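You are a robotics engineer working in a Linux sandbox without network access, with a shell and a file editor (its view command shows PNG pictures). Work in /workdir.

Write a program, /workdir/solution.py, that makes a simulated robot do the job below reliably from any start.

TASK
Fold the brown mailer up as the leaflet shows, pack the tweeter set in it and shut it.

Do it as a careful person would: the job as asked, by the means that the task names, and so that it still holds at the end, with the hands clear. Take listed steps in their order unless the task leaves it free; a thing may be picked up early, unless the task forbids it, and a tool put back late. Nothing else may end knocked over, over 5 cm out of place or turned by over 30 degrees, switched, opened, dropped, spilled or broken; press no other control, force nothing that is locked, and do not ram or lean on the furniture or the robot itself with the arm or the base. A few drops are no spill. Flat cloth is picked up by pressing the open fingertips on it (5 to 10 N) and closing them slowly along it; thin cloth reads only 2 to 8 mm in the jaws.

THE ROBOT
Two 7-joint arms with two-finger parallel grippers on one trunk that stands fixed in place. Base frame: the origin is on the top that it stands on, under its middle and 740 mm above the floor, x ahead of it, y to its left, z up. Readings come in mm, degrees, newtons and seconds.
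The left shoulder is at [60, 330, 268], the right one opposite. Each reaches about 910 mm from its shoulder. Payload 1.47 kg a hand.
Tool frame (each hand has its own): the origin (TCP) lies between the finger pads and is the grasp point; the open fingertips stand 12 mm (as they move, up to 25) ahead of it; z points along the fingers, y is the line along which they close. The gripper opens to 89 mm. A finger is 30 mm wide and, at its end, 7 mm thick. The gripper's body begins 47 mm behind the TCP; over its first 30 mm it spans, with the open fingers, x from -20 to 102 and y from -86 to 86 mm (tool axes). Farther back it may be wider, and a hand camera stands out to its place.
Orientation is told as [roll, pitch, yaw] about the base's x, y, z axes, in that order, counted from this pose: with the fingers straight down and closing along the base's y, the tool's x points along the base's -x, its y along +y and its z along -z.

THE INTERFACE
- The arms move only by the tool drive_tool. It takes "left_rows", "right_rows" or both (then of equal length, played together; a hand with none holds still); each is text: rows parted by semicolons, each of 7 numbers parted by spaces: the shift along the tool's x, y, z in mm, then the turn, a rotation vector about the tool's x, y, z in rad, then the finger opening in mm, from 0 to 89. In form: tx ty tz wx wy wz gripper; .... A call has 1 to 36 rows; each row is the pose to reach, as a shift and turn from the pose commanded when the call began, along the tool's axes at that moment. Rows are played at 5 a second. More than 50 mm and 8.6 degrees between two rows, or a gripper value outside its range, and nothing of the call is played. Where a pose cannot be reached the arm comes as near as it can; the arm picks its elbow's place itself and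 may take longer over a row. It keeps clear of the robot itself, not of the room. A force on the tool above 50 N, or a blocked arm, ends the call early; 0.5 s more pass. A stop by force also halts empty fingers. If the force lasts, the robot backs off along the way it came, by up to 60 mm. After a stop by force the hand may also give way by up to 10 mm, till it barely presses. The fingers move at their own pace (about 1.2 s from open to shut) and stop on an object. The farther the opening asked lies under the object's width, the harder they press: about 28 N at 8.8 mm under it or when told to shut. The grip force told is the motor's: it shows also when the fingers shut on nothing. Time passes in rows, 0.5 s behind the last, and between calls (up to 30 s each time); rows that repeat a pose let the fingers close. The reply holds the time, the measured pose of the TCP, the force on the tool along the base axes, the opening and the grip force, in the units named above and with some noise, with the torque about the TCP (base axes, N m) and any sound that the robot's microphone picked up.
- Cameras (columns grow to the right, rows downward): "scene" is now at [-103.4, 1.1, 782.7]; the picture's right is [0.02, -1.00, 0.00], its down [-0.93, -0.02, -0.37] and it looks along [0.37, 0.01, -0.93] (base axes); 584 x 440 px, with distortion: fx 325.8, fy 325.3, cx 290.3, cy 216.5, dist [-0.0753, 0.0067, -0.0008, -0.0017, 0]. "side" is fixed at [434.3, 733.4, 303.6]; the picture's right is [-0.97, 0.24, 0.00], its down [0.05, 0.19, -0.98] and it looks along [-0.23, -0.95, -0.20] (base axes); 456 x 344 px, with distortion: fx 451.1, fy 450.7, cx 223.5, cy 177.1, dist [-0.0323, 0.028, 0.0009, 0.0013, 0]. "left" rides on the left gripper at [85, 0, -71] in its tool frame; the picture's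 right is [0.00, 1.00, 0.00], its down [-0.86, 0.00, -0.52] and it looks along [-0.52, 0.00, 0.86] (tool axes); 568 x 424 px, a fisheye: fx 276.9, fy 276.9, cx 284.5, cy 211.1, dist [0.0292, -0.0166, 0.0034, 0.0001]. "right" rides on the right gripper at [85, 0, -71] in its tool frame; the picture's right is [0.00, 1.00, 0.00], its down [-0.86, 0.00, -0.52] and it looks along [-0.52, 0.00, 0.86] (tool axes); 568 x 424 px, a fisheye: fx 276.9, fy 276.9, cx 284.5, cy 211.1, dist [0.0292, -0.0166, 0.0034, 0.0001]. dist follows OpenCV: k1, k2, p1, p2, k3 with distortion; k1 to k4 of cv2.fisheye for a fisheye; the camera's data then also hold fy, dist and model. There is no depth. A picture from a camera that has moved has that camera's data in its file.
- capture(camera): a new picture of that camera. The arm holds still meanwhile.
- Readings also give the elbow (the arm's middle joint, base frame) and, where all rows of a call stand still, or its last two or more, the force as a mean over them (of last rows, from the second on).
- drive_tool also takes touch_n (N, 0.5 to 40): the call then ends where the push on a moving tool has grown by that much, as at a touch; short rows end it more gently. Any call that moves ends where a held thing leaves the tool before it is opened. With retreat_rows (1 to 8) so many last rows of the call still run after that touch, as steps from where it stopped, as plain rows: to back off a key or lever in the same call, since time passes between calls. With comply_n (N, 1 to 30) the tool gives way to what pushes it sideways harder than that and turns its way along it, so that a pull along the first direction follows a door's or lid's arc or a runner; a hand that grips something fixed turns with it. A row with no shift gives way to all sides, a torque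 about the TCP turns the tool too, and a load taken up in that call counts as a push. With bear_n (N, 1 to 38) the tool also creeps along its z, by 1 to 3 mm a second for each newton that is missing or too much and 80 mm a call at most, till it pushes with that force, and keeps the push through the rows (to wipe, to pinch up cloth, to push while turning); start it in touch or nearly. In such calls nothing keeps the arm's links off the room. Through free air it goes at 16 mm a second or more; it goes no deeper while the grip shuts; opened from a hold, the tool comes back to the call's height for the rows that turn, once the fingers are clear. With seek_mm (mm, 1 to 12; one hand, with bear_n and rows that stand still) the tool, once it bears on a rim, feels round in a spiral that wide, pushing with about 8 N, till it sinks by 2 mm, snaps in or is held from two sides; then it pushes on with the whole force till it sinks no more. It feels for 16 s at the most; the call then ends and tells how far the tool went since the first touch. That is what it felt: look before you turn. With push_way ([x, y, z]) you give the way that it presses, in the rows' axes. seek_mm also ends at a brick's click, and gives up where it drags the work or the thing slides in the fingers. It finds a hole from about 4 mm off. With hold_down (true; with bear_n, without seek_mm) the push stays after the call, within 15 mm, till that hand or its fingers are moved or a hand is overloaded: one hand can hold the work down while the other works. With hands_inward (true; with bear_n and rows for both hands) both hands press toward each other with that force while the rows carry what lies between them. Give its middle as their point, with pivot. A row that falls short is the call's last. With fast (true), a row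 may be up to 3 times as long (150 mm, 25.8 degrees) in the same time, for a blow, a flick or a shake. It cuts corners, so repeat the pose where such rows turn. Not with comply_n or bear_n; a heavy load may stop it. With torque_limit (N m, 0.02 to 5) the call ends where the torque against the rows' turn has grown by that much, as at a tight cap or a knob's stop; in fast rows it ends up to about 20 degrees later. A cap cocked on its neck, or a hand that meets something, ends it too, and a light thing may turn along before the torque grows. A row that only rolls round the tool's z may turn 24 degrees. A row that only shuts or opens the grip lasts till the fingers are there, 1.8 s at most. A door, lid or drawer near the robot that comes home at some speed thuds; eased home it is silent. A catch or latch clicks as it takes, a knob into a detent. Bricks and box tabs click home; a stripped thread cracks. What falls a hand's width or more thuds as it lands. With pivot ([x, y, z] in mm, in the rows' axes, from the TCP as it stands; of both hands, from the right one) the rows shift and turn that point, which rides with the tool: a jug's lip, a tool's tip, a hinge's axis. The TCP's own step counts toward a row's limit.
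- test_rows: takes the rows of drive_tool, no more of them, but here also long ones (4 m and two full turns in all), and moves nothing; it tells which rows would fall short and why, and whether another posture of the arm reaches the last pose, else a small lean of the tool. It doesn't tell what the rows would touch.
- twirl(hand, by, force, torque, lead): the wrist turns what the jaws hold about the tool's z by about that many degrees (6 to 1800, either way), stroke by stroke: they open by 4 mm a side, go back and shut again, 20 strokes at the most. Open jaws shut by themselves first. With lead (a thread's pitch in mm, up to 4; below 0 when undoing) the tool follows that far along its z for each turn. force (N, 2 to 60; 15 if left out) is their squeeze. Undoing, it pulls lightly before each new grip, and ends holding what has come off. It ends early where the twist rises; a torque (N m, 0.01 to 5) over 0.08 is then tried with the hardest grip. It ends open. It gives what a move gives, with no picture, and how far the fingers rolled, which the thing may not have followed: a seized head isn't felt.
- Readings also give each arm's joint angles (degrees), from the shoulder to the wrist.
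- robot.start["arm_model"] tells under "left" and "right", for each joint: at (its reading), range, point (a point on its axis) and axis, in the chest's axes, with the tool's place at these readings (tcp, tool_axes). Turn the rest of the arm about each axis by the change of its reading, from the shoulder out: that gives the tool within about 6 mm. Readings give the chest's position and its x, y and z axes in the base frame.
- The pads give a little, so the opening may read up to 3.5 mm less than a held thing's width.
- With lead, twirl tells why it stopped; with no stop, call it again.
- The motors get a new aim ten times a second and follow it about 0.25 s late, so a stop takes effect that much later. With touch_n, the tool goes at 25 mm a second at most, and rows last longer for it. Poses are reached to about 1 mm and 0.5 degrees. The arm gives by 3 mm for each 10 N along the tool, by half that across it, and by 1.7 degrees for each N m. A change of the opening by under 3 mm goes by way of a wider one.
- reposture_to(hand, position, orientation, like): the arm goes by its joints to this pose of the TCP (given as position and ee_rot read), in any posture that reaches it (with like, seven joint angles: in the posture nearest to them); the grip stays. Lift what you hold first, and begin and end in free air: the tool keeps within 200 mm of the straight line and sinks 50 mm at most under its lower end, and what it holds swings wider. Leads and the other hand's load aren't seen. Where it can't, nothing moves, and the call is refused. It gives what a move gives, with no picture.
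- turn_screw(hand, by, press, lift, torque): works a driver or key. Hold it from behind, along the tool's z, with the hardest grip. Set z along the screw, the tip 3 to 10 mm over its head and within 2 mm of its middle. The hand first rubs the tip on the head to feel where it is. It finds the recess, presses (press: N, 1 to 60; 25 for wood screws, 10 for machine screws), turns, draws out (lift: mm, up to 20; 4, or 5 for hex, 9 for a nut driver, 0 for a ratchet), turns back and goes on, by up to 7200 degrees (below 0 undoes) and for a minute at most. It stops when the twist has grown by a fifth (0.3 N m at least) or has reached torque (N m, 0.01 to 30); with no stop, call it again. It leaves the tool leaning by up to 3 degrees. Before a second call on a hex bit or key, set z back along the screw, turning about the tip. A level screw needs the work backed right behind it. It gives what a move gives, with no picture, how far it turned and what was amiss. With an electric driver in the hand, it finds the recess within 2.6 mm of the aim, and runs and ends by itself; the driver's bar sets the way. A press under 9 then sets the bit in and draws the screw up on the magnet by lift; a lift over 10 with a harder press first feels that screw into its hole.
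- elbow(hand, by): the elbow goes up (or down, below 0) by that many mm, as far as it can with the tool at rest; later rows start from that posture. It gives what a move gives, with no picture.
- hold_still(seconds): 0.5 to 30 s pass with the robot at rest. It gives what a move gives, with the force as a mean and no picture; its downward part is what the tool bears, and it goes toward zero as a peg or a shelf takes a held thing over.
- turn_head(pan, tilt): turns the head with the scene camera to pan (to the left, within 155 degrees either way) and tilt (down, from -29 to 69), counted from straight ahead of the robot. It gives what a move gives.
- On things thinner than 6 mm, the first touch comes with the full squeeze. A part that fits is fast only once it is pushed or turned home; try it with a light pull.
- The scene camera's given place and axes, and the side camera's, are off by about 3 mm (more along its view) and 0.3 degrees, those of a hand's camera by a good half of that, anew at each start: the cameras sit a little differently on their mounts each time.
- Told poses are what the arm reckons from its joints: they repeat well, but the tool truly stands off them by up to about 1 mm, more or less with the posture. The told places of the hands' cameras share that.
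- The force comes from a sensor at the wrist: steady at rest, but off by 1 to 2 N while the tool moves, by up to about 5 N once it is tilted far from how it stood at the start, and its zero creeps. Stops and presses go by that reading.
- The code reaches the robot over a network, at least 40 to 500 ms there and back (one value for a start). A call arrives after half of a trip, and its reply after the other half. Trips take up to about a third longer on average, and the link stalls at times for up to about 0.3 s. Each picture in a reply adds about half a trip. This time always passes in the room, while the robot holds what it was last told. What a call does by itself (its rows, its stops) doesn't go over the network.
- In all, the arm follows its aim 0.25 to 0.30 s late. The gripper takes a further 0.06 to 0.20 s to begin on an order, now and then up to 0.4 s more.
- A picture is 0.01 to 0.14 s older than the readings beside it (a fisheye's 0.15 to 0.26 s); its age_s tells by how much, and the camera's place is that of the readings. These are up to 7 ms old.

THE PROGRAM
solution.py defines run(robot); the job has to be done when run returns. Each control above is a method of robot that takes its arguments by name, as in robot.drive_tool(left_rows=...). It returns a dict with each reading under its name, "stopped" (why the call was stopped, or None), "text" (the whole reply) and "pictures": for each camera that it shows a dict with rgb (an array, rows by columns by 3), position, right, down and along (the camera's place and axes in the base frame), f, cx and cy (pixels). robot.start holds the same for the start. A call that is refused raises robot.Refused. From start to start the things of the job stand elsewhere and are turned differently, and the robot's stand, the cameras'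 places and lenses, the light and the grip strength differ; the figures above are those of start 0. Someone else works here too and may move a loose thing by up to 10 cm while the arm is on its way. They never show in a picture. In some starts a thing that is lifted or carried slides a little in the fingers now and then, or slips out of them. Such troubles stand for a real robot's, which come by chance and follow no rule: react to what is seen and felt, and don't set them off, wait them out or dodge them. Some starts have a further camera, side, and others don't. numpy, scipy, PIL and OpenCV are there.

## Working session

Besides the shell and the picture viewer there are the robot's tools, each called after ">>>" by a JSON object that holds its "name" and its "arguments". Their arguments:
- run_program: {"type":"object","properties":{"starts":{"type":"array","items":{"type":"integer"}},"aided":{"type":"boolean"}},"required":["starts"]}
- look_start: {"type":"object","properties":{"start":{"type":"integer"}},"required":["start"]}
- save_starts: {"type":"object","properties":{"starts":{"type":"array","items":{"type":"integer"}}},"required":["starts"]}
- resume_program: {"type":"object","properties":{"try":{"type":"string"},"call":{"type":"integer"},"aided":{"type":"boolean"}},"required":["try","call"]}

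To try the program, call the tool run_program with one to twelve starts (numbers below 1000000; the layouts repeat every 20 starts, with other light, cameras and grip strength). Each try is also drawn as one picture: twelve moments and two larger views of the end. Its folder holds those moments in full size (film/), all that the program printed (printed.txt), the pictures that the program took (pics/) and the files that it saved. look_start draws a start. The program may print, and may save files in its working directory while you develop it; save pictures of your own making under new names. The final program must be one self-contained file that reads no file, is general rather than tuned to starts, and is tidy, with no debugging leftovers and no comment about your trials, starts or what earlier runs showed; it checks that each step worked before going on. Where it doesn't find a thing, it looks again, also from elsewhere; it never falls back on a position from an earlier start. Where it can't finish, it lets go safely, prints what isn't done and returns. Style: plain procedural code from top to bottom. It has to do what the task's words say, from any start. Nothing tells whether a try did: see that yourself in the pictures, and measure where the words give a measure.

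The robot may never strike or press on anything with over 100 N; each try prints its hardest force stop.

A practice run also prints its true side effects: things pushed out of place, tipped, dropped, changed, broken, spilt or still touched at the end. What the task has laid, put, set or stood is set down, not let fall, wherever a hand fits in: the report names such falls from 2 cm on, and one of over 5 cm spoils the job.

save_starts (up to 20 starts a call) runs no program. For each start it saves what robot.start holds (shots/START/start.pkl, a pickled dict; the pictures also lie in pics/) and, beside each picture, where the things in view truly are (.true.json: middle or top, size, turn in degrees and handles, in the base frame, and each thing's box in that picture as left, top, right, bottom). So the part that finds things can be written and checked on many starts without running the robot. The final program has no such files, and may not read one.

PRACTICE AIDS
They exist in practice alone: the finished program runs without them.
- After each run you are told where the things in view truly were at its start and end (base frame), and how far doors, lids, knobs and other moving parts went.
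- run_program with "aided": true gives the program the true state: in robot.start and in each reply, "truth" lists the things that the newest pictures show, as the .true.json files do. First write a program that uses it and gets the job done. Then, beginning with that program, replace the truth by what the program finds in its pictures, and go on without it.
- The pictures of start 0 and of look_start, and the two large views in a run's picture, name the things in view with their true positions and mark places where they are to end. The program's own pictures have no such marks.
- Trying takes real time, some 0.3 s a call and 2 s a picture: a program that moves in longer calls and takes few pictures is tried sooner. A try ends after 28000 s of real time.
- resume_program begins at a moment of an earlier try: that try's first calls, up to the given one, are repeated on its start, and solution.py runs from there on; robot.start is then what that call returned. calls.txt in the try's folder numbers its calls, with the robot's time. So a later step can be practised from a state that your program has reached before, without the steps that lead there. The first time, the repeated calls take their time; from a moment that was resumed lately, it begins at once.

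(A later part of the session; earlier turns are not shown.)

```bash
cd /workdir; cat dev/p4.py
```

```text
# ---------------------------------------------------------------- holding and moving the mailer

def worker(s):
    """The hand that works on a side of the mailer at the side stations."""
    return "right" if s > 0 else "left"


def hold_down(hand, point, tool, newtons, opening=0):
    """Press a panel on the table, without pushing it sideways, and look where that left the mailer."""
    withdraw()
    come_in(hand, at([*point, 14], tool, opening), 45 * UP)
    zero = force(hand)
    if not go(hand, at([*point, -3], tool, opening), mm=2, touch_n=3):
        raise Mishap("there was nothing under the fingers")
    for share in (0.35, 0.7, 1, 1, 1, 1):
        x, y, z = force(hand) - zero
        if z > 0.85 * newtons and np.hypot(x, y) < 1.5:
            break
        bear(hand, share * newtons, (0.5 * x, 0.5 * y, 0))
    look()
    if np.linalg.norm(fingertips(hand)[:2] - point) > 12 or (force(hand) - zero)[2] < 0.6 * newtons:
        raise Mishap("the hold on the mailer failed")


def hold_base(s):
    """Bring a side of the mailer within reach of its worker, and press the base down with the other hand."""
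    hand = OTHER[worker(s)]
    if BOT["holder"] != hand or not stands_at(SIDE_STATION[s], 22, 9):
        bring_to(SIDE_STATION[s])
        hold_down(hand, (-58 * s, -11), upright((-s, 0), (-10 * s, 0)), 28, 32)


def pinch(hand):
    grip(hand, 0)
    if not 1.5 < width(hand) < 6:
        raise Mishap("the %s hand's fingers missed the card" % hand)


def front_pose(hand, opening, frame=None):
    s = -SIDE[hand]
    return pinch_at(on_panel("front", 45 * s, -85), upright((s, 0), (8 * s, 0)), opening, frame)


def pinch_front(hand):
    withdraw()
    come_in(hand, front_pose(hand, 34), 42 * UP)
    pinch(hand)


def hold_front(hand):
    """Keep the box still by its front wall."""
    if BOT["holder"] != hand or width(hand) > 6:
        pinch_front(hand)
        bear(hand, 8)
        look()


def bring_to(station):
    """Slide the mailer to a station by its front wall, with the hand that can follow it farthest."""
    def steps_in_reach(hand):
        return np.argmin(np.append(elbow_room(hand, front_pose(hand, 0, (0, 0, 0)), frames, SHUT_HAND), 0) > 0)

    for _ in range(3):
        if stands_at(station):
            return
        frames = np.linspace(place(), station, 10)
        hand = max(("right", "left"), key=steps_in_reach)
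        frames = frames[:max(2, steps_in_reach(hand))]
        pinch_front(hand)
        try:
            go(hand, *[moved(front_pose(hand, 0, frame), 0.5 * UP) for frame in frames], mm=15, deg=4, loaded=True)
        finally:
            MODEL.update(zip(PLACE, min(frames, key=lambda frame: np.linalg.norm(
                front_pose(hand, 0, frame)[0] - aim(hand)[0]))))
        withdraw()


# ---------------------------------------------------------------- the front and back walls

def touch_table(hand, edge, way, tool):
    """Set the fingers' narrow side down just off an edge, a hair above the table. Gives the force at rest."""
    outside = edge - 8 * way
    come_in(hand, side_at(outside + 7 * UP, tool, way[:2]), 20 * UP)
    zero = force(hand)
    go(hand, side_at(outside - 1.5 * UP, tool, way[:2]), mm=1, touch_n=2)
    position, tool, _ = aim(hand)
    if fingertips(hand)[2] > 2.3 + np.abs(tool[2, :2]) @ [15, 7]:
        raise Mishap("the fingers came down on the card")
    shift(hand, 0.3 * UP)
    return zero


def press_edge(hand, way, newtons, zero):
    """Go ahead till the fingers push on an edge with about this force."""
    shift(hand, 15 * way, mm=1, touch_n=3)
    for _ in range(6):
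        push = (zero - force(hand)) @ way
        if push > 0.85 * newtons:
            return
        go(hand, *[moved(aim(hand), way * min(5, (newtons - push) / 2.8))] * 2)
    raise Mishap("the fingers found no edge to push on")


def fold_edge(hand, hinge, edge, way, length, tools, top, dwell):
    """Fold a flat panel over to top degrees by its free edge, which friction alone lifts off the table."""
    edge, way = np.array([*edge, 0.0]), np.array([*way, 0.0])
    crease = edge + length * way + 1.5 * UP

    def push(angle):
        if angle < 90:
            ahead, height = np.interp(angle, [20, 60], [3, 0.5]) - length * cos(angle), length * sin(angle) - 10
        else:
            ahead, height = 0.5 * sin(angle) - (length - 10) * cos(angle), (length - 10) * sin(angle) - 1.5 * cos(angle)
        return side_at(crease + ahead * way + height * UP, blend(*tools, np.interp(angle, [50, 100], [0, 1])), way[:2])

    if MODEL[hinge] < 15:
        zero = touch_table(hand, edge, way, tools[0])
        low = aim(hand)
        press_edge(hand, way, 18, zero)
        go(hand, *[moved(aim(hand), length * ((1 - cos(a)) * way + sin(a) * UP)) for a in (8, 16, 24, 30)])
        go(hand, moved(low, 15 * UP), low)
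        press_edge(hand, way, 9, zero)
    else:
        come_in(hand, moved(push(max(MODEL[hinge], 20)), -12 * way), 25 * UP)
    go(hand, *[push(a) for a in (20, 26, 33, 40, *range(50, top, 10), top, top) if a > MODEL[hinge]])
    if dwell:
        wait(dwell)
    back = top / 2 - 15
    go(hand, *[push(a) for a in np.arange(top, back, -12)], push(back), moved(push(back), 10 * (UP - way)))


def fold_front():
    hold_down("left", (42, 40), upright((1, 0), (0, 25)), 30)
    tools = upright((0, -1), (10, 0)), upright((0, -1), (15, -10))
    fold_edge("right", "front", (42, -109.7), (0, 1), 53.2, tools, 158, 9)
    withdraw()


def raise_flap():
    """Stand the tuck flap up, as a handle for the lid."""
    bring_to(FLAT_STATION)
    hold_down("right", (10, 150), upright((1, 0), (14, -22)), 30)
    tools = upright((0, 1), (12, 0)), upright((0, 1), (15, 5))
    fold_edge("left", "flap", (10, 265), (0, -1), 45.8, tools, 120, 0)
    withdraw()


def raise_back():
    """Swing the lid over by the tuck flap, so that the back wall stays about two thirds up."""
    def pose(angle, slope, opening=0, depth=20):
        radius = np.interp(angle, [90, 114], [162.7, 161])
        along = np.array([0, cos(slope), sin(slope)])
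        point = np.array([-35, 56.5 + radius * cos(angle), 1.5 + radius * sin(angle)]) + depth * along
        return pinch_at(point, axes(-along - [0.25, 0, 0], [1, 0, 0]), opening)

    def swing(angles):
        go("left", *[pose(a, np.interp(a, [100, 150], [85, 105])) for a in angles if a > start])

    bring_to(FLAT_STATION)
    x = np.clip(ROOM["far edge"] - 18 - MODEL["x"], 45, 78)
    hold_down("right", (x, -15), upright((0, -1), (58 - 0.3 * x, -5)), 25)
    start = MODEL["back"] + 0.67 * MODEL["lid"]
    come_in("left", pose(start, 85, 72), (10, 5, 45))
    pinch("left")
    try:
        swing(range(5, 106, 5))
        BOT["holder"] = None
        shift("right", 25 * UP, mm=10)
        go("right", *[moved(aim("right"), way) for way in ((110, -90, 110), (150, -200, 130))])
        swing(range(110, 151, 4))
    finally:
        _, y, z = fingertips("left")
        top = np.degrees(np.arctan2(z - 21, y - 56.5))
        if top > 82:
            go("left", *[pose(a, np.interp(a, [100, 150], [85, 105])) for a in (*np.arange(top, 82, -6), 82)])
    grip("left", 40)
    go("left", pose(82, 85, 40, 90))
    withdraw()


def press_back(s):
    """Lay the lid forward and press the back wall far over, so that it springs back to upright."""
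    hand, tool = OTHER[worker(s)], upright((-s, 0), (-8 * s, 5))

    def lead(y, z):
        return at([30 * s, y + 7, z + 1], tool)

    def behind(angle, distance):
        wall, lid = min(distance, 53), max(distance - 53, 0)
        return lead(56.5 + wall * cos(angle) + lid * cos(angle + 5) + 1.5 * sin(angle),
                    1.5 + wall * sin(angle) + lid * sin(angle + 5) - 1.5 * cos(angle))

    bring_to(SIDE_STATION[s])
    hold_down(worker(s), (170 * s, 0), upright((s, 0), (10 * s, 0)), 25, 70)
    _, y, z = on_panel("flap", 0, 265)
    come_in(hand, lead(y + 14, z - 35), 45 * UP)
    go(hand, behind(85, 165), *[behind(*spot) for spot in (
        (95, 148), (110, 145), (118, 125), (125, 100), (130, 70), (134, 52), (138, 46), (145, 44), (152, 42),
        (160, 41), (160, 41))], mm=12)
    wait(9)
    go(hand, *[behind(*spot) for spot in ((150, 43), (136, 48), (125, 100), (110, 145), (95, 148), (80, 148))],
       lead(100, 160), lead(100, 245), mm=15)
    withdraw()


# ---------------------------------------------------------------- the ears and the side walls

def ear_pose(s, end, angle, back=0):
    """The shut fingers behind an ear of the back wall (end 1) or of the front wall (end -1), under the lid's wing."""
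    if end > 0:
        radius = np.interp(angle, [30, 90], [46, 36])
        tool = upright((-s * np.interp(angle, [30, 90], [0, 0.35]), -1),
                       (s * np.interp(angle, [30, 60, 160], [36, 31, 33]), np.interp(angle, [30, 70, 130], [8, 0, -10])))
    else:
        radius, back = 35, back + np.interp(angle, [30, 90], [4, 0])
        tool = upright((0, -1), (s * np.interp(angle, [60, 150], [0, 10]), np.interp(angle, [0, 90], [8, 3])))
    along = np.array([s * cos(angle), -end * sin(angle), 0])
    inward = np.array([-s * sin(angle), -end * cos(angle), 0])
    thickness = np.abs(inward @ tool[:, :2]) @ [15, 7]
    return at([95 * s, 58.5 * end, 13] + along * radius - inward * (1.5 + back + thickness), tool)


def fold_ear(s, end):
    hand, start, top = worker(s), *((-18, 156) if end > 0 else (-38, 150))
    hold_base(s)
    come_in(hand, ear_pose(s, end, start, 10), (25 * s, 15, 45) if end > 0 else (0, -5, 45))
    go(hand, *[ear_pose(s, end, a) for a in (start, *range(0, 136, 15), top)])
    wait(8)
    pushing = force(hand)
    go(hand, *[ear_pose(s, end, a) for a in (135, 120, 105, 90, 75)])
    go(hand, at([140 * s, 0, 75], upright((0, -1), (15 * s, 0))) if end > 0 else moved(aim(hand), (5 * s, 0, 60)))
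    if np.linalg.norm((pushing - force(hand))[:2]) < 0.9:
        raise Mishap("the fingers felt no ear")


def right_walls(s):
    """Push the front and back walls upright, so that their ears lie in the side wall's fold."""
    hand, front, back = worker(s), upright((0, -1), (5 * s, 5)), upright((0, -1), (10 * s, 0))
    travel(hand, side_at([60 * s, -88, 35], front, (0, 1)))
    go(hand, *[side_at([60 * s, y, z], front, (0, 1)) for y, z in ((-58, 35), (-58, 35), (-80, 35))], mm=10)
    behind = on_panel("flap", 0, 265)[1] + 30
    go(hand, side_at([60 * s, -80, 100], front, (0, 1)), *[side_at([x * s, y, z], back, (0, -1)) for x, y, z in (
        (160, -40, 215), (160, behind, 215), (60, behind, 160))])
    go(hand, *[side_at([60 * s, y, 160], back, (0, -1)) for y in (46, 46, behind)], mm=15)
    go(hand, *[side_at([160 * s, y, 215], back, (0, -1)) for y in (behind, 0)])


def lift_side(s):
    """Lift the three side panels by their free edge and lay the inner wall over the ears."""
    hand, way = worker(s), np.array([-s, 0, 0.0])

    def lift(start, angles, newtons):
        origin, more = aim(hand), 0
        for angle in angles:
            length = 110 - more - np.interp(angle - start, [0, 14], [0, 1.8])
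            go(hand, moved(origin, way * (110 * cos(start) - length * cos(angle))
                           + UP * (length * sin(angle) - 110 * sin(start))), mm=4)
            push = (force(hand) - zero) @ (UP * sin(angle) - way * cos(angle))
            more += np.clip((newtons - push) / 4, -1, 1)

    def lead(x, z, turn=1):
        tool = upright((-s * cos(90 * turn), -sin(90 * turn)), (0, 8 * (1 - turn)))
        return at([s * (x + np.abs(tool[0, :2]) @ [15, 7]), -12 * turn, z], tool)

    zero = touch_table(hand, np.array([208.5 * s, 0, 0]), way, upright((-s, 0), (0, 8)))
    low = aim(hand)
    press_edge(hand, way, 11, zero)
    lift(0, (5, 11, 17, 24), 10)
    go(hand, moved(low, 30 * UP), moved(low, 0.3 * UP))
    press_edge(hand, way, 3.5, zero)
    lift(6, (12, 20, 32, 48, 66), 2.5)
    go(hand, *[lead(*spot) for spot in (
        (128, 88, 0.33), (114, 88, 0.67), (100, 86), (85, 84), (72, 76), (64, 66), (62, 60))], mm=12)
    go(hand, *[straddle(s, 69, 69 + gap, 60, gap / 3) for gap in range(5, 51, 5)], straddle(s, 75, 112, 60, 16))


def straddle(s, inner, outer, height, lean=0):
    """The fingers astride a side wall, with their pads at two distances from the mailer's middle."""
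    opening = (outer - inner) / cos(lean)
    return at([s * (inner + outer) / 2, -12, height - opening / 2 * sin(lean)], upright((0, -1), (lean * s, 0)), opening)


def roll_side(s):
    """Roll a side wall over the ears and squeeze it till its tabs click into the base."""
    hand = worker(s)
    hold_base(s)
    rolling = [(82, 106, 58, 16), (85, 103, 55, 16), (85, 103, 51, 16), (85, 103, 44, 13), (82, 103, 34, 8),
               (76, 104, 22, 0), (72, 106, 10, 0)]
    if MODEL["outer", s] < 25:
        right_walls(s)
        look()
        lift_side(s)
    elif MODEL["outer", s] < 75:
        come_in(hand, straddle(s, 105, 155, 80, 35), 30 * UP)
        go(hand, straddle(s, 56, 106, 76, 35), straddle(s, 64, 106, 60, 16), mm=5)
    else:
        rolling = rolling[-1:]
        come_in(hand, straddle(s, 60, 112, 20), 50 * UP)
    for spots in (rolling, [(78, 106, 13), (84, 106, 16), (88, 106, 19), (92, 106, 22), (96, 106, 25)],
                  [(95, 99, 26)], [(95, 99, 20)], [(95, 99, 16)]):
        go(hand, *[straddle(s, *spot) for spot in spots + spots[-1:]], mm=3)
        ROOM["latched", s] = clicked()
        if clicked() or force(hand)[2] > 30:
            break
    grip(hand, 30)
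    shift(hand, 60 * UP, mm=20)


# ---------------------------------------------------------------- the lid, and what goes under it

def wing_pose(s, x, y, opening, z=120):
    """The hand leaning out beside the lid, with the lower corner of its rear finger's pad at (x, y) from the lid."""
    return at([s * (x + 15 * cos(55)), 57.5 + y + opening / 2, z - 15 * sin(55)], upright((s, 0), (s * 55, 0)), opening)


def fold_wing(s):
    """Push a wing forward, then squeeze it against the lid so that it springs back to square."""
    hand = worker(s)
    hold_front(OTHER[hand])
    tilt = on_panel("lid", 0, 165)[1] - 57.5
    forward = [wing_pose(s, 87 + r * cos(a) + 1.5 * sin(a),
                         7 + 1.5 * cos(a) - r * sin(a) - np.interp(a, [0, 20, 60, 90], [0, 7, 5, 0]), 0,
                         np.interp(a, [30, 90], [110, 120]))
               for a, r in ((-20, 38), (0, 38), (15, 38), (30, 38), (45, 37), (60, 35), (75, 33), (90, 31))]
    squeeze = [wing_pose(s, *spot) for spot in ((89, -24, 48), (78, -20, 38), (68, -15, 28), (62, -5, 10))]
    come_in(hand, moved(forward[0], (0, max(tilt, 0), 0)), (35 * s, 8, 0))
    go(hand, *forward, *[wing_pose(s, 89, -24, opening) for opening in range(6, 48, 6)], *squeeze, squeeze[-1], mm=6)
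    wait(5)
    go(hand, *squeeze[-2::-1], wing_pose(s, 150, -24, 48, 125), mm=10)


def along_lid(lid, flap, distance, hinge):
    """A point on the tuck flap, and the flap's direction. lid counts forward from upright; hinge is the lid's y."""
    along = np.array([0, -sin(lid + flap), cos(lid + flap)])
    return np.array([0, hinge - 110 * sin(lid), 54.3 + 110 * cos(lid)]) + distance * along, along


def fold_tuck(s):
    """Fold the tuck flap forward, and the lid back out of the way."""
    hand = worker(s)

    def pose(lid, flap, opening=0, distance=26):
        point, along = along_lid(lid, flap, distance, 57.5)
        return pinch_at(point + [45 * s, 0, 0], axes(-along, [-s, 0, 0]), opening)

    hold_front(OTHER[hand])
    lid, flap = MODEL["back"] + MODEL["lid"] - 90, MODEL["flap"]
    come_in(hand, pose(lid, flap, 56), 35 * along_lid(lid, flap, 0, 0)[1])
    pinch(hand)
    go(hand, *[pose(*spot) for spot in ((-10, 10), (-20, 20), (-30, 32), (-40, 44), (-48, 56), (-55, 68), (-60, 80),
                                        (-60, 92), (-60, 115)) if spot[1] > flap], mm=15, deg=6)
    wait(6)
    go(hand, *[pose(*spot) for spot in ((-52, 92), (-44, 80), (-34, 68), (-25, 60))], mm=15, deg=6)
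    grip(hand, 44)
    go(hand, pose(-25, 60, 44, 86))
    withdraw()


def pack_tweeter(s):
    """Carry the tweeter set low to the box's side, lift it over the wall and set it on the base."""
    hand = worker(s)
    bring_to(SIDE_STATION[s])
    withdraw()
    routes = [[np.array([*(place()[:2] + world_way([x * s, y, 0])[:2]), MODEL["yaw"] + turn])
               for x, y in ((190, -25), (0, -25), (0, -2))] for turn in (0, 180)]
    point, tool, (beside, over, goal) = take_tweeter(hand, routes)
    ROOM["tweeter"] = beside
    go(hand, *flight(hand, aim(hand), holding_pose(point, tool, beside, 10)), mm=20, deg=6, loaded=True)
    way = [holding_pose(point, tool, frame, height) for frame, height in ((beside, 72), (over, 72), (goal, 66))]
    go(hand, *way, mm=25, loaded=True)
    if not set_down(hand, point, tool, goal, 68):
        go(hand, *way[::-1], mm=25, loaded=True)
        set_down(hand, point, tool, beside, 85)
        raise Mishap("the tweeter set caught on its way into the box")
    shift(hand, (0, -25, 45))
    spot_tweeter(hand, 33)


def tweeter_packed():
    x, y, _ = local_point([*ROOM["tweeter"][:2], 0])
    skew = abs(sin(ROOM["tweeter"][2] - MODEL["yaw"]))
    return abs(x) < 22 and -13 + 60 * skew < y < 27 - 60 * skew


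def flap_pose(s, lid, flap, up=0):
    """The fingers' narrow side on the outside of the tuck flap."""
    tool = upright((0, -1), (10 * s, np.interp(lid + flap, [100, 130, 185], [0, -8, -16])))
    distance, beyond = (46, 22) if lid + flap < 90 else (np.interp(lid, [0, 45, 72], [24, 32, 25]), 0)
    point, along = along_lid(lid, flap, distance, np.interp(lid, [10, 50], [62, 60]))
    return side_at(point + 1.5 * np.array([0, along[2], -along[1]]) + [5 * s, beyond, up], tool, (0, 1))


def lid_pose(s, lid, distance, clear=0):
    """The fingers' narrow side on the outside of the lid."""
    point = [5 * s, 60 - distance * sin(lid), 54.3 + distance * cos(lid)] + (1.5 + clear) * np.array([0, cos(lid), sin(lid)])
    return side_at(point, upright((0, 1), (10 * s, np.interp(lid, [10, 50, 85], [20, 14, 0]))), (0, -1))


def shut_lid(s):
    """One hand keeps the tuck flap bent and leads it in behind the front wall, while the other lowers the lid."""
    pusher, guide = worker(s), worker(-s)
    bring_to(SIDE_STATION[s])
    withdraw()
    lid = MODEL["back"] + MODEL["lid"] - 90
    travel(guide, flap_pose(-s, lid, MODEL["flap"], 20))
    go(guide, *[flap_pose(-s, *spot) for spot in ((lid, MODEL["flap"]), (-32, 75), (-36, 90), (-38, 102), (-28, 102),
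                                                  (-18, 102), (-8, 102), (2, 102), (8, 102))], mm=8)
    travel(pusher, lid_pose(s, 8, 78, 25))
    go(pusher, lid_pose(s, 8, 78))
    spots = ((14, 102), (20, 103), (28, 104), (36, 106), (44, 109), (52, 114), (58, 117), (64, 118), (68, 118), (72, 118))
    for part in (spots[:6], spots[6:]):
        if drive({guide: [flap_pose(-s, *spot) for spot in part],
                  pusher: [lid_pose(s, lid + np.interp(lid, [20, 50], [0, 3]), np.interp(lid, [8, 20, 48, 72], [78, 70, 38, 40]))
                           for lid, _ in part]}, mm=4, touch_n=16):
            raise Mishap("the lid caught on its way down")
    go(pusher, lid_pose(s, 82, 40), mm=3)
    shift(guide, (0, -15, 10), mm=8)
    shift(guide, (-150 * s, 0, 100))
    go(pusher, *[lid_pose(s, lid, 40) for lid in (88, 94, 97)], mm=2)
    wait(8)
    shift(pusher, 30 * UP, mm=3)
    withdraw()
```

```bash
cd /workdir; cat dev/shim.py; cat dev/assist.py; cat dev/mk dev/rs dev/tr dev/ed.py; cat dev/dry.py
```

```text
# ======== development shim ========
import pickle, time, traceback
np.set_printoptions(suppress=True, precision=1, linewidth=200)
_LOG = open("log.txt", "w"); _TR = open("trace.txt", "w")
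_T = {}; _N = [0]; _VIEWS = {}
_NAMES = {"front": "front wall", "back": "back wall", "lid": "lid", "flap": "tuck flap"}
_SHORT = {"front": "FW", "back": "BW", "lid": "LID", "flap": "TF"}
for _s, _w in ((1, "right"), (-1, "left")):
    for _k, _n, _a in (("front ear", "front ear", "fe"), ("back ear", "back ear", "be"), ("outer", "outer wall", "o"), ("top", "wall top", "t"), ("inner", "inner wall", "i"), ("wing", "lid wing", "w")):
        _NAMES[_k, _s] = _w + " " + _n; _SHORT[_k, _s] = _w[0] + _a
def _log(*a):
    _LOG.write("#%d %.0f " % (_N[0], BOT.get("reading", {}).get("t", 0)) + " ".join(str(x) for x in a) + "\n"); _LOG.flush()
def _truth():
    m = _T.get("brown mailer"); o = {}
    if m: o.update(x=m["centre"][0], y=m["centre"][1], yaw=m["yaw"], tilt=m["tilt"])
    for k, n in _NAMES.items():
        if "brown mailer " + n in _T: o[k] = _T["brown mailer " + n]["now"]
    return o
_last = {}
def _changes():
    t = _truth(); o = ""
    if "x" in t:
        m = (t["x"], t["y"], t["yaw"], t["tilt"])
        if _last.get("M") != m: o += " M=%g,%g,%g" % m[:3] + (" tilt%g" % m[3] if m[3] else ""); _last["M"] = m
    w = _T.get("tweeter set")
    if w:
        m = (*w["centre"], w["yaw"], w["tilt"])
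        if _last.get("W") != m: o += " TW=%g,%g,%g,%g tilt%g" % m; _last["W"] = m
    for k in _NAMES:
        if k in t and abs(t[k] - _last.get(k, 0)) >= 1.5: o += " %s=%.0f" % (_SHORT[k], t[k]); _last[k] = t[k]
    return o
class _Proxy:
    def __init__(self, robot):
        self._r = robot; self.start = robot.start; self.Refused = robot.Refused; self._note(robot.start)
    def _note(self, r):
        for t in r.get("truth") or []: _T[t["name"]] = t
    def __getattr__(self, name):
        f = getattr(self._r, name)
        def call(**kw):
            try: r = f(**kw)
            except self.Refused as e:
                _TR.write("#%d REFUSED %s %s\n" % (_N[0], name, str(e)[:150])); raise
            _N[0] += 1; self._note(r)
            import sys
            fr = sys._getframe(1); who = []
            while fr and len(who) < 2:
                n = fr.f_code.co_name
                if n not in ("drive", "go", "shift", "grip", "wrapped", "<listcomp>", "<lambda>", "step", "run", "_run", "wait"): who.append(n)
                fr = fr.f_back
            o = "#%d %s %s" % (_N[0], r.get("t", ""), "<".join(who))
            if name == "test_rows": o += " " + r["text"][:300].replace("\n", " | ")
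            if "left_position" in r and "yaw" in MODEL:
                old = BOT["reading"]; BOT["reading"] = r
                for h in HANDS:
                    if h + "_rows" in kw or kw.get("hand") == h or (name == "hold_still" and measured(h)[0][2] < 250):
                        o += " %s%s F%s g%.0f" % (h[0].upper(), fingertips(h), force(h), width(h))
                        if r["stopped"] and "as much as" not in r["stopped"] or name == "reposture_to" or who[0] in ("come_in", "swing"): o += " q" + str(np.round(r[h + "_joint angles"]).astype(int))
                        if h == "right" and r["right_elbow"][1] < -490: o += " ELBOW%.0f" % r["right_elbow"][1]
                BOT["reading"] = old
                o += "".join(" !" + l[:150] for l in r["text"].split("\n") if l.startswith("heard") or "out of reach" in l)
                if r["stopped"]: o += " TOUCH" if "as much as was asked" in r["stopped"] else " STOP " + r["stopped"][:80]
            _TR.write(" ".join((o + " |" + _changes()).split()).replace("[ ", "[") + "\n"); _TR.flush()
            return r
        return call
def _versus():
    t = _truth(); o = "model %s" % place()
    if "x" in t: o += " err %s" % np.array([MODEL["x"] - t["x"], MODEL["y"] - t["y"], wrap(MODEL["yaw"] - t["yaw"])])
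    return o + "".join(" %s=%.0f/%s" % (_SHORT[k], MODEL[k], "%.0f" % t[k] if k in t else "?") for k in _NAMES if abs(MODEL[k]) > 2.5 and abs(MODEL[k] - t.get(k, 999)) > 2.5 or abs(MODEL[k] - t.get(k, MODEL[k])) > 4)
def _wrap(name, after):
    f = globals()[name]
    def wrapped(*a, **kw):
        before = dict(MODEL); t0 = time.process_time(); r = f(*a, **kw); after(r, a, kw, before, time.process_time() - t0); return r
    globals()[name] = wrapped
def _save_view(r, a, kw, before, dt):
    r["id"] = _N[0]
    with open("view_%04d.pkl" % _N[0], "wb") as f:
        pickle.dump(dict(picture={k: v for k, v in r.items() if k not in ("red", "brown", "table", "known", "behind", "vote")}, hand=a[0], other=measured(OTHER[a[0]]), model=before, truth=_truth(), tweeter=_T.get("tweeter set")), f)
_Q = []
_wrap("capture", _save_view)
_wrap("refine", lambda r, a, kw, b, dt: _Q.append(round(float(r), 2)))
def _seen(tag):
    def after(r, a, kw, b, dt):
        _log(tag, "q", _Q[:], "%.1fs" % dt, _versus()); _Q.clear()
    return after
_wrap("find_blank", _seen("blank"))
_ASSIST = False
def _looked(r, a, kw, b, dt):
    with open("fit_%04d.pkl" % _N[0], "wb") as f: pickle.dump(dict(ids=[v["id"] for v in a[0]], outcome=a[1], before=b, after=dict(MODEL), truth=_truth()), f)
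    _seen("fit" + "".join(v["hand"][0].upper() for v in a[0]))(r, a, kw, b, dt)
    t = _truth()
    if _ASSIST and "x" in t:
        if np.hypot(MODEL["x"] - t["x"], MODEL["y"] - t["y"]) > 4 or any(abs(MODEL[k] - t[k]) > 10 for k in _NAMES if k in t):
            _log("ASSIST"); MODEL.update({k: v for k, v in t.items() if k != "tilt"})
_wrap("fit", _looked)
_wrap("calibrate", lambda *x: (_seen("calib")(*x), _log(np.array([[MODEL["mount", h, i] * (1 if i < 3 else 10) for i in range(6)] for h in HANDS]).ravel())))
_S = []
_wrap("match_tweeter", lambda r, a, kw, b, dt: _S.append(round(float(r[0]), 2)))
def _tw(r, a, kw, b, dt):
    w = _T.get("tweeter set")
    _log("tweeter", _S[:], "%.1fs" % dt, r, "" if r is None or not w else "err %s" % np.array([r[0] - w["centre"][0], r[1] - w["centre"][1], wrap(2 * (r[2] - w["yaw"])) / 2])); _S.clear()
_wrap("find_tweeter", _tw)
_wrap("plan_drag", lambda r, a, kw, b, dt: _log("drag", *[np.round(r[h][[0, -1]]) for h in HANDS], "to", _E[-1], "%.1fs" % dt))
_E = []
_wrap("drag_paths", lambda r, a, kw, b, dt: _E.append(a[1][-1]))
_wrap("tweeter_grasp", lambda r, a, kw, b, dt: _log("grasp", r[0], r[1][:, 2], "cam", r[1][:, 0], r[2]))
_print = print
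def print(*a):
    _print(*a); _log("PRINT", *a)
_RESUME = None; _STEP = [0]
def _skipping(): return _RESUME is not None and _STEP[0] < _RESUME["step"]
def _restore():
    MODEL.update(_RESUME["MODEL"]); ROOM.update(_RESUME["ROOM"]); BOT.update(aim=dict(_RESUME["aim"]), holder=_RESUME["holder"]); _N[0] = _RESUME["n"]
def _skippable(name):
    f = globals()[name]
    def wrapped(*a, **kw):
        if _skipping(): _restore()
        else: return f(*a, **kw)
    globals()[name] = wrapped
for _n in ("survey", "check_blank", "calibrate"): _skippable(_n)
_step = step
def step(what, *a, **kw):
    _STEP[0] += 1
    if _skipping(): return _restore()
    with open("state_%02d.pkl" % _STEP[0], "wb") as f: pickle.dump(dict(step=_STEP[0], n=_N[0], MODEL=MODEL, ROOM=ROOM, aim=BOT["aim"], holder=BOT["holder"]), f)
    _log("== STEP", _STEP[0], what); _TR.write("#%d == STEP %d %s\n" % (_N[0], _STEP[0], what))
    return _step(what, *a, **kw)
_run = run
def run(robot):
    try: _run(_Proxy(robot)); _log("end")
    except Exception: _log(traceback.format_exc()[-900:]); _print(traceback.format_exc()[-300:])
_ASSIST = True
#!/bin/sh
cd /workdir; cat dev/p[0-9].py > dev/main.py; cat dev/main.py dev/shim.py $1 > solution.py; python3 -m py_compile solution.py
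#!/usr/bin/env python3
# dev/rs RUN STEP [extra.py]: build a solution.py that goes on from that step; prints the call number
import sys,pickle,base64,zlib,os
raw=open('/workdir/runs/%s/state_%02d.pkl'%(sys.argv[1],int(sys.argv[2])),'rb').read()
x='import base64,zlib\n_RESUME=pickle.loads(zlib.decompress(base64.b64decode(%r)))\n'%base64.b64encode(zlib.compress(raw))
x+=''.join(open(f).read() for f in sys.argv[3:])
open('/workdir/dev/xr.py','w').write(x); os.system('/workdir/dev/mk dev/xr.py'); print('call',pickle.loads(raw)['n'])
#!/bin/sh
# dev/tr RUN FROM TO [width]
awk -v a=$2 -v b=$3 '{n=substr($1,2)+0} n>=a&&n<=b' /workdir/runs/$1/trace.txt | cut -c1-${4:-230}
import re
def sub(f, old, new, count=1):
    p='/workdir/dev/'+f; s=open(p).read()
    assert s.count(old)>=1, ('missing', old[:60])
    assert count!=1 or s.count(old)==1, ('several', old[:60])
    open(p,'w').write(s.replace(old,new))
def fn(f, name, new):
    p='/workdir/dev/'+f; s=open(p).read()
    m=re.search(r'^def %s\(.*?(?=^\S|\Z)'%name, s[:]+'', re.S|re.M)
    start=s.index('def %s('%name) if s.startswith('def %s('%name) else s.index('\ndef %s('%name)+1
    rest=s[start:]; m=re.search(r'\n\n\n(?=\S)',rest); end=start+(m.start()+1 if m else len(rest))
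    open(p,'w').write(s[:start]+new.strip('\n')+'\n'+s[end:])
import sys,re; sys.path.insert(0,'/workdir/dev')
import numpy as np, kin, arm
from scipy.spatial.transform import Rotation as Rot
src=open('/workdir/dev/main.py').read()
src=re.sub(r'raise Mishap\(','str(',src)
G={}; exec(src,G); globals().update({k:v for k,v in G.items() if not k.startswith('__')})
np.set_printoptions(suppress=True,precision=0,linewidth=200)
Q={};P={};ST={}
def note(hand):
    q=Q[hand]; fr=sys._getframe(2); names=[]
    while fr: names.append(fr.f_code.co_name); fr=fr.f_back
    s=ST.setdefault(hand,dict(q4=(0,''),q6=(999,''),q7=(0,''),q3=(0,''),el=(999,''),gap=(999,''),err=(0,'')))
    who='<'.join([n for n in names if n not in('drive','go','shift','grip','drive_tool','<lambda>','<module>','step')][:2])
    def up(k,v,big):
        if (v>s[k][0])==big: s[k]=(v,who)
    up('q4',q[3],True); up('q7',abs(q[6]),True); up('q6',q[5],False); up('q3',abs(q[2]),True); up('el',arm.elbow(hand,q)[1]*-SIDE[hand]*-1*SIDE[hand]*SIDE[hand] if 0 else -abs(arm.elbow(hand,q)[1]),False)
    g=arm.gap(Q['left'],Q['right']).split(); 
    if float(g[0])<s['gap'][0]: s['gap']=(float(g[0]),g[1]+' '+who)
def reading():
    r=dict(stopped=None,text='heard: click',t=0)
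    for h in HANDS:
        r[h+'_position']=P[h][0]; r[h+'_ee_rot']=Rot.from_matrix(P[h][1]@STRAIGHT_DOWN).as_euler('xyz',degrees=True); r[h+'_grip_width']=P[h][2]; r[h+'_wrist_force']=[0,0,0]; r[h+'_joint angles']=Q[h]
    return r
class Robot:
    class Refused(Exception): pass
    def drive_tool(self,**kw):
        rows={h:[list(map(float,r.split())) for r in kw[h+'_rows'].split(';')] for h in HANDS if h+'_rows' in kw}
        base={h:aim(h) for h in rows}
        for i in range(len(next(iter(rows.values())))):
            for h in rows:
                r=rows[h][i]; p=(base[h][0]+base[h][1]@r[:3],base[h][1]@Rot.from_rotvec(r[3:6]).as_matrix(),r[6])
                Q[h],e=arm.track(h,Q[h],[p],P[h]); P[h]=p
            for h in rows: note(h)
        return reading()
    def hold_still(self,**kw): return reading()
    def reposture_to(self,hand,position,like,orientation):
        R=Rot.from_euler('xyz',orientation,degrees=True).as_matrix()@STRAIGHT_DOWN
        Q[hand]=kin.ik(hand,np.array(position),R,like,pull=0)[0]; P[hand]=(np.array(position),R,P[hand][2]); return reading()
for h in HANDS: Q[h],P[h]=arm.home(h)
rb=Robot(); rb.start=reading(); begin(rb)
def look(outcome=None):
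    if BOT['holder']:
        hand=OTHER[BOT['holder']]; position,tool,opening=aim(hand)
        G['fit']=lambda v,o:True; G['capture']=lambda h:None; real_look()
    else: withdraw()
    MODEL.update(outcome or {})
real_look=G['look']; G['look']=look
G['press_edge']=lambda hand,way,n,z: shift(hand,9*way)
G['spot_tweeter']=lambda *a:0
def step(what,action,done,outcome=None,**kw):
    ST.clear(); action(); look(outcome); o=what[:22]
    for h,s in ST.items():
        for k,bad in (('q4',s['q4'][0]>162),('q6',s['q6'][0]<10),('q7',s['q7'][0]>150),('q3',s['q3'][0]>75),('el',h=='right' and s['el'][0]<-460),('gap',s['gap'][0]<45)):
            if bad: o+=' | %s %s=%.0f %s'%(h[0].upper(),k,*s[k])
    print(o,flush=True)
G['step']=step
side=int(sys.argv[1]); off=np.array(list(map(float,sys.argv[2:5])) or [0,0,0])
G['FLAT_STATION']+=off
for s in (1,-1): G['SIDE_STATION'][s]+=off
MODEL.update(zip(PLACE,G['FLAT_STATION'])); ROOM['far edge']=375; ROOM['tweeter']=np.array([240,-345.*side,0])
fold_up(side); step('pack',lambda:pack_tweeter(side),None); step('shut',lambda:shut_lid(side),None)
```

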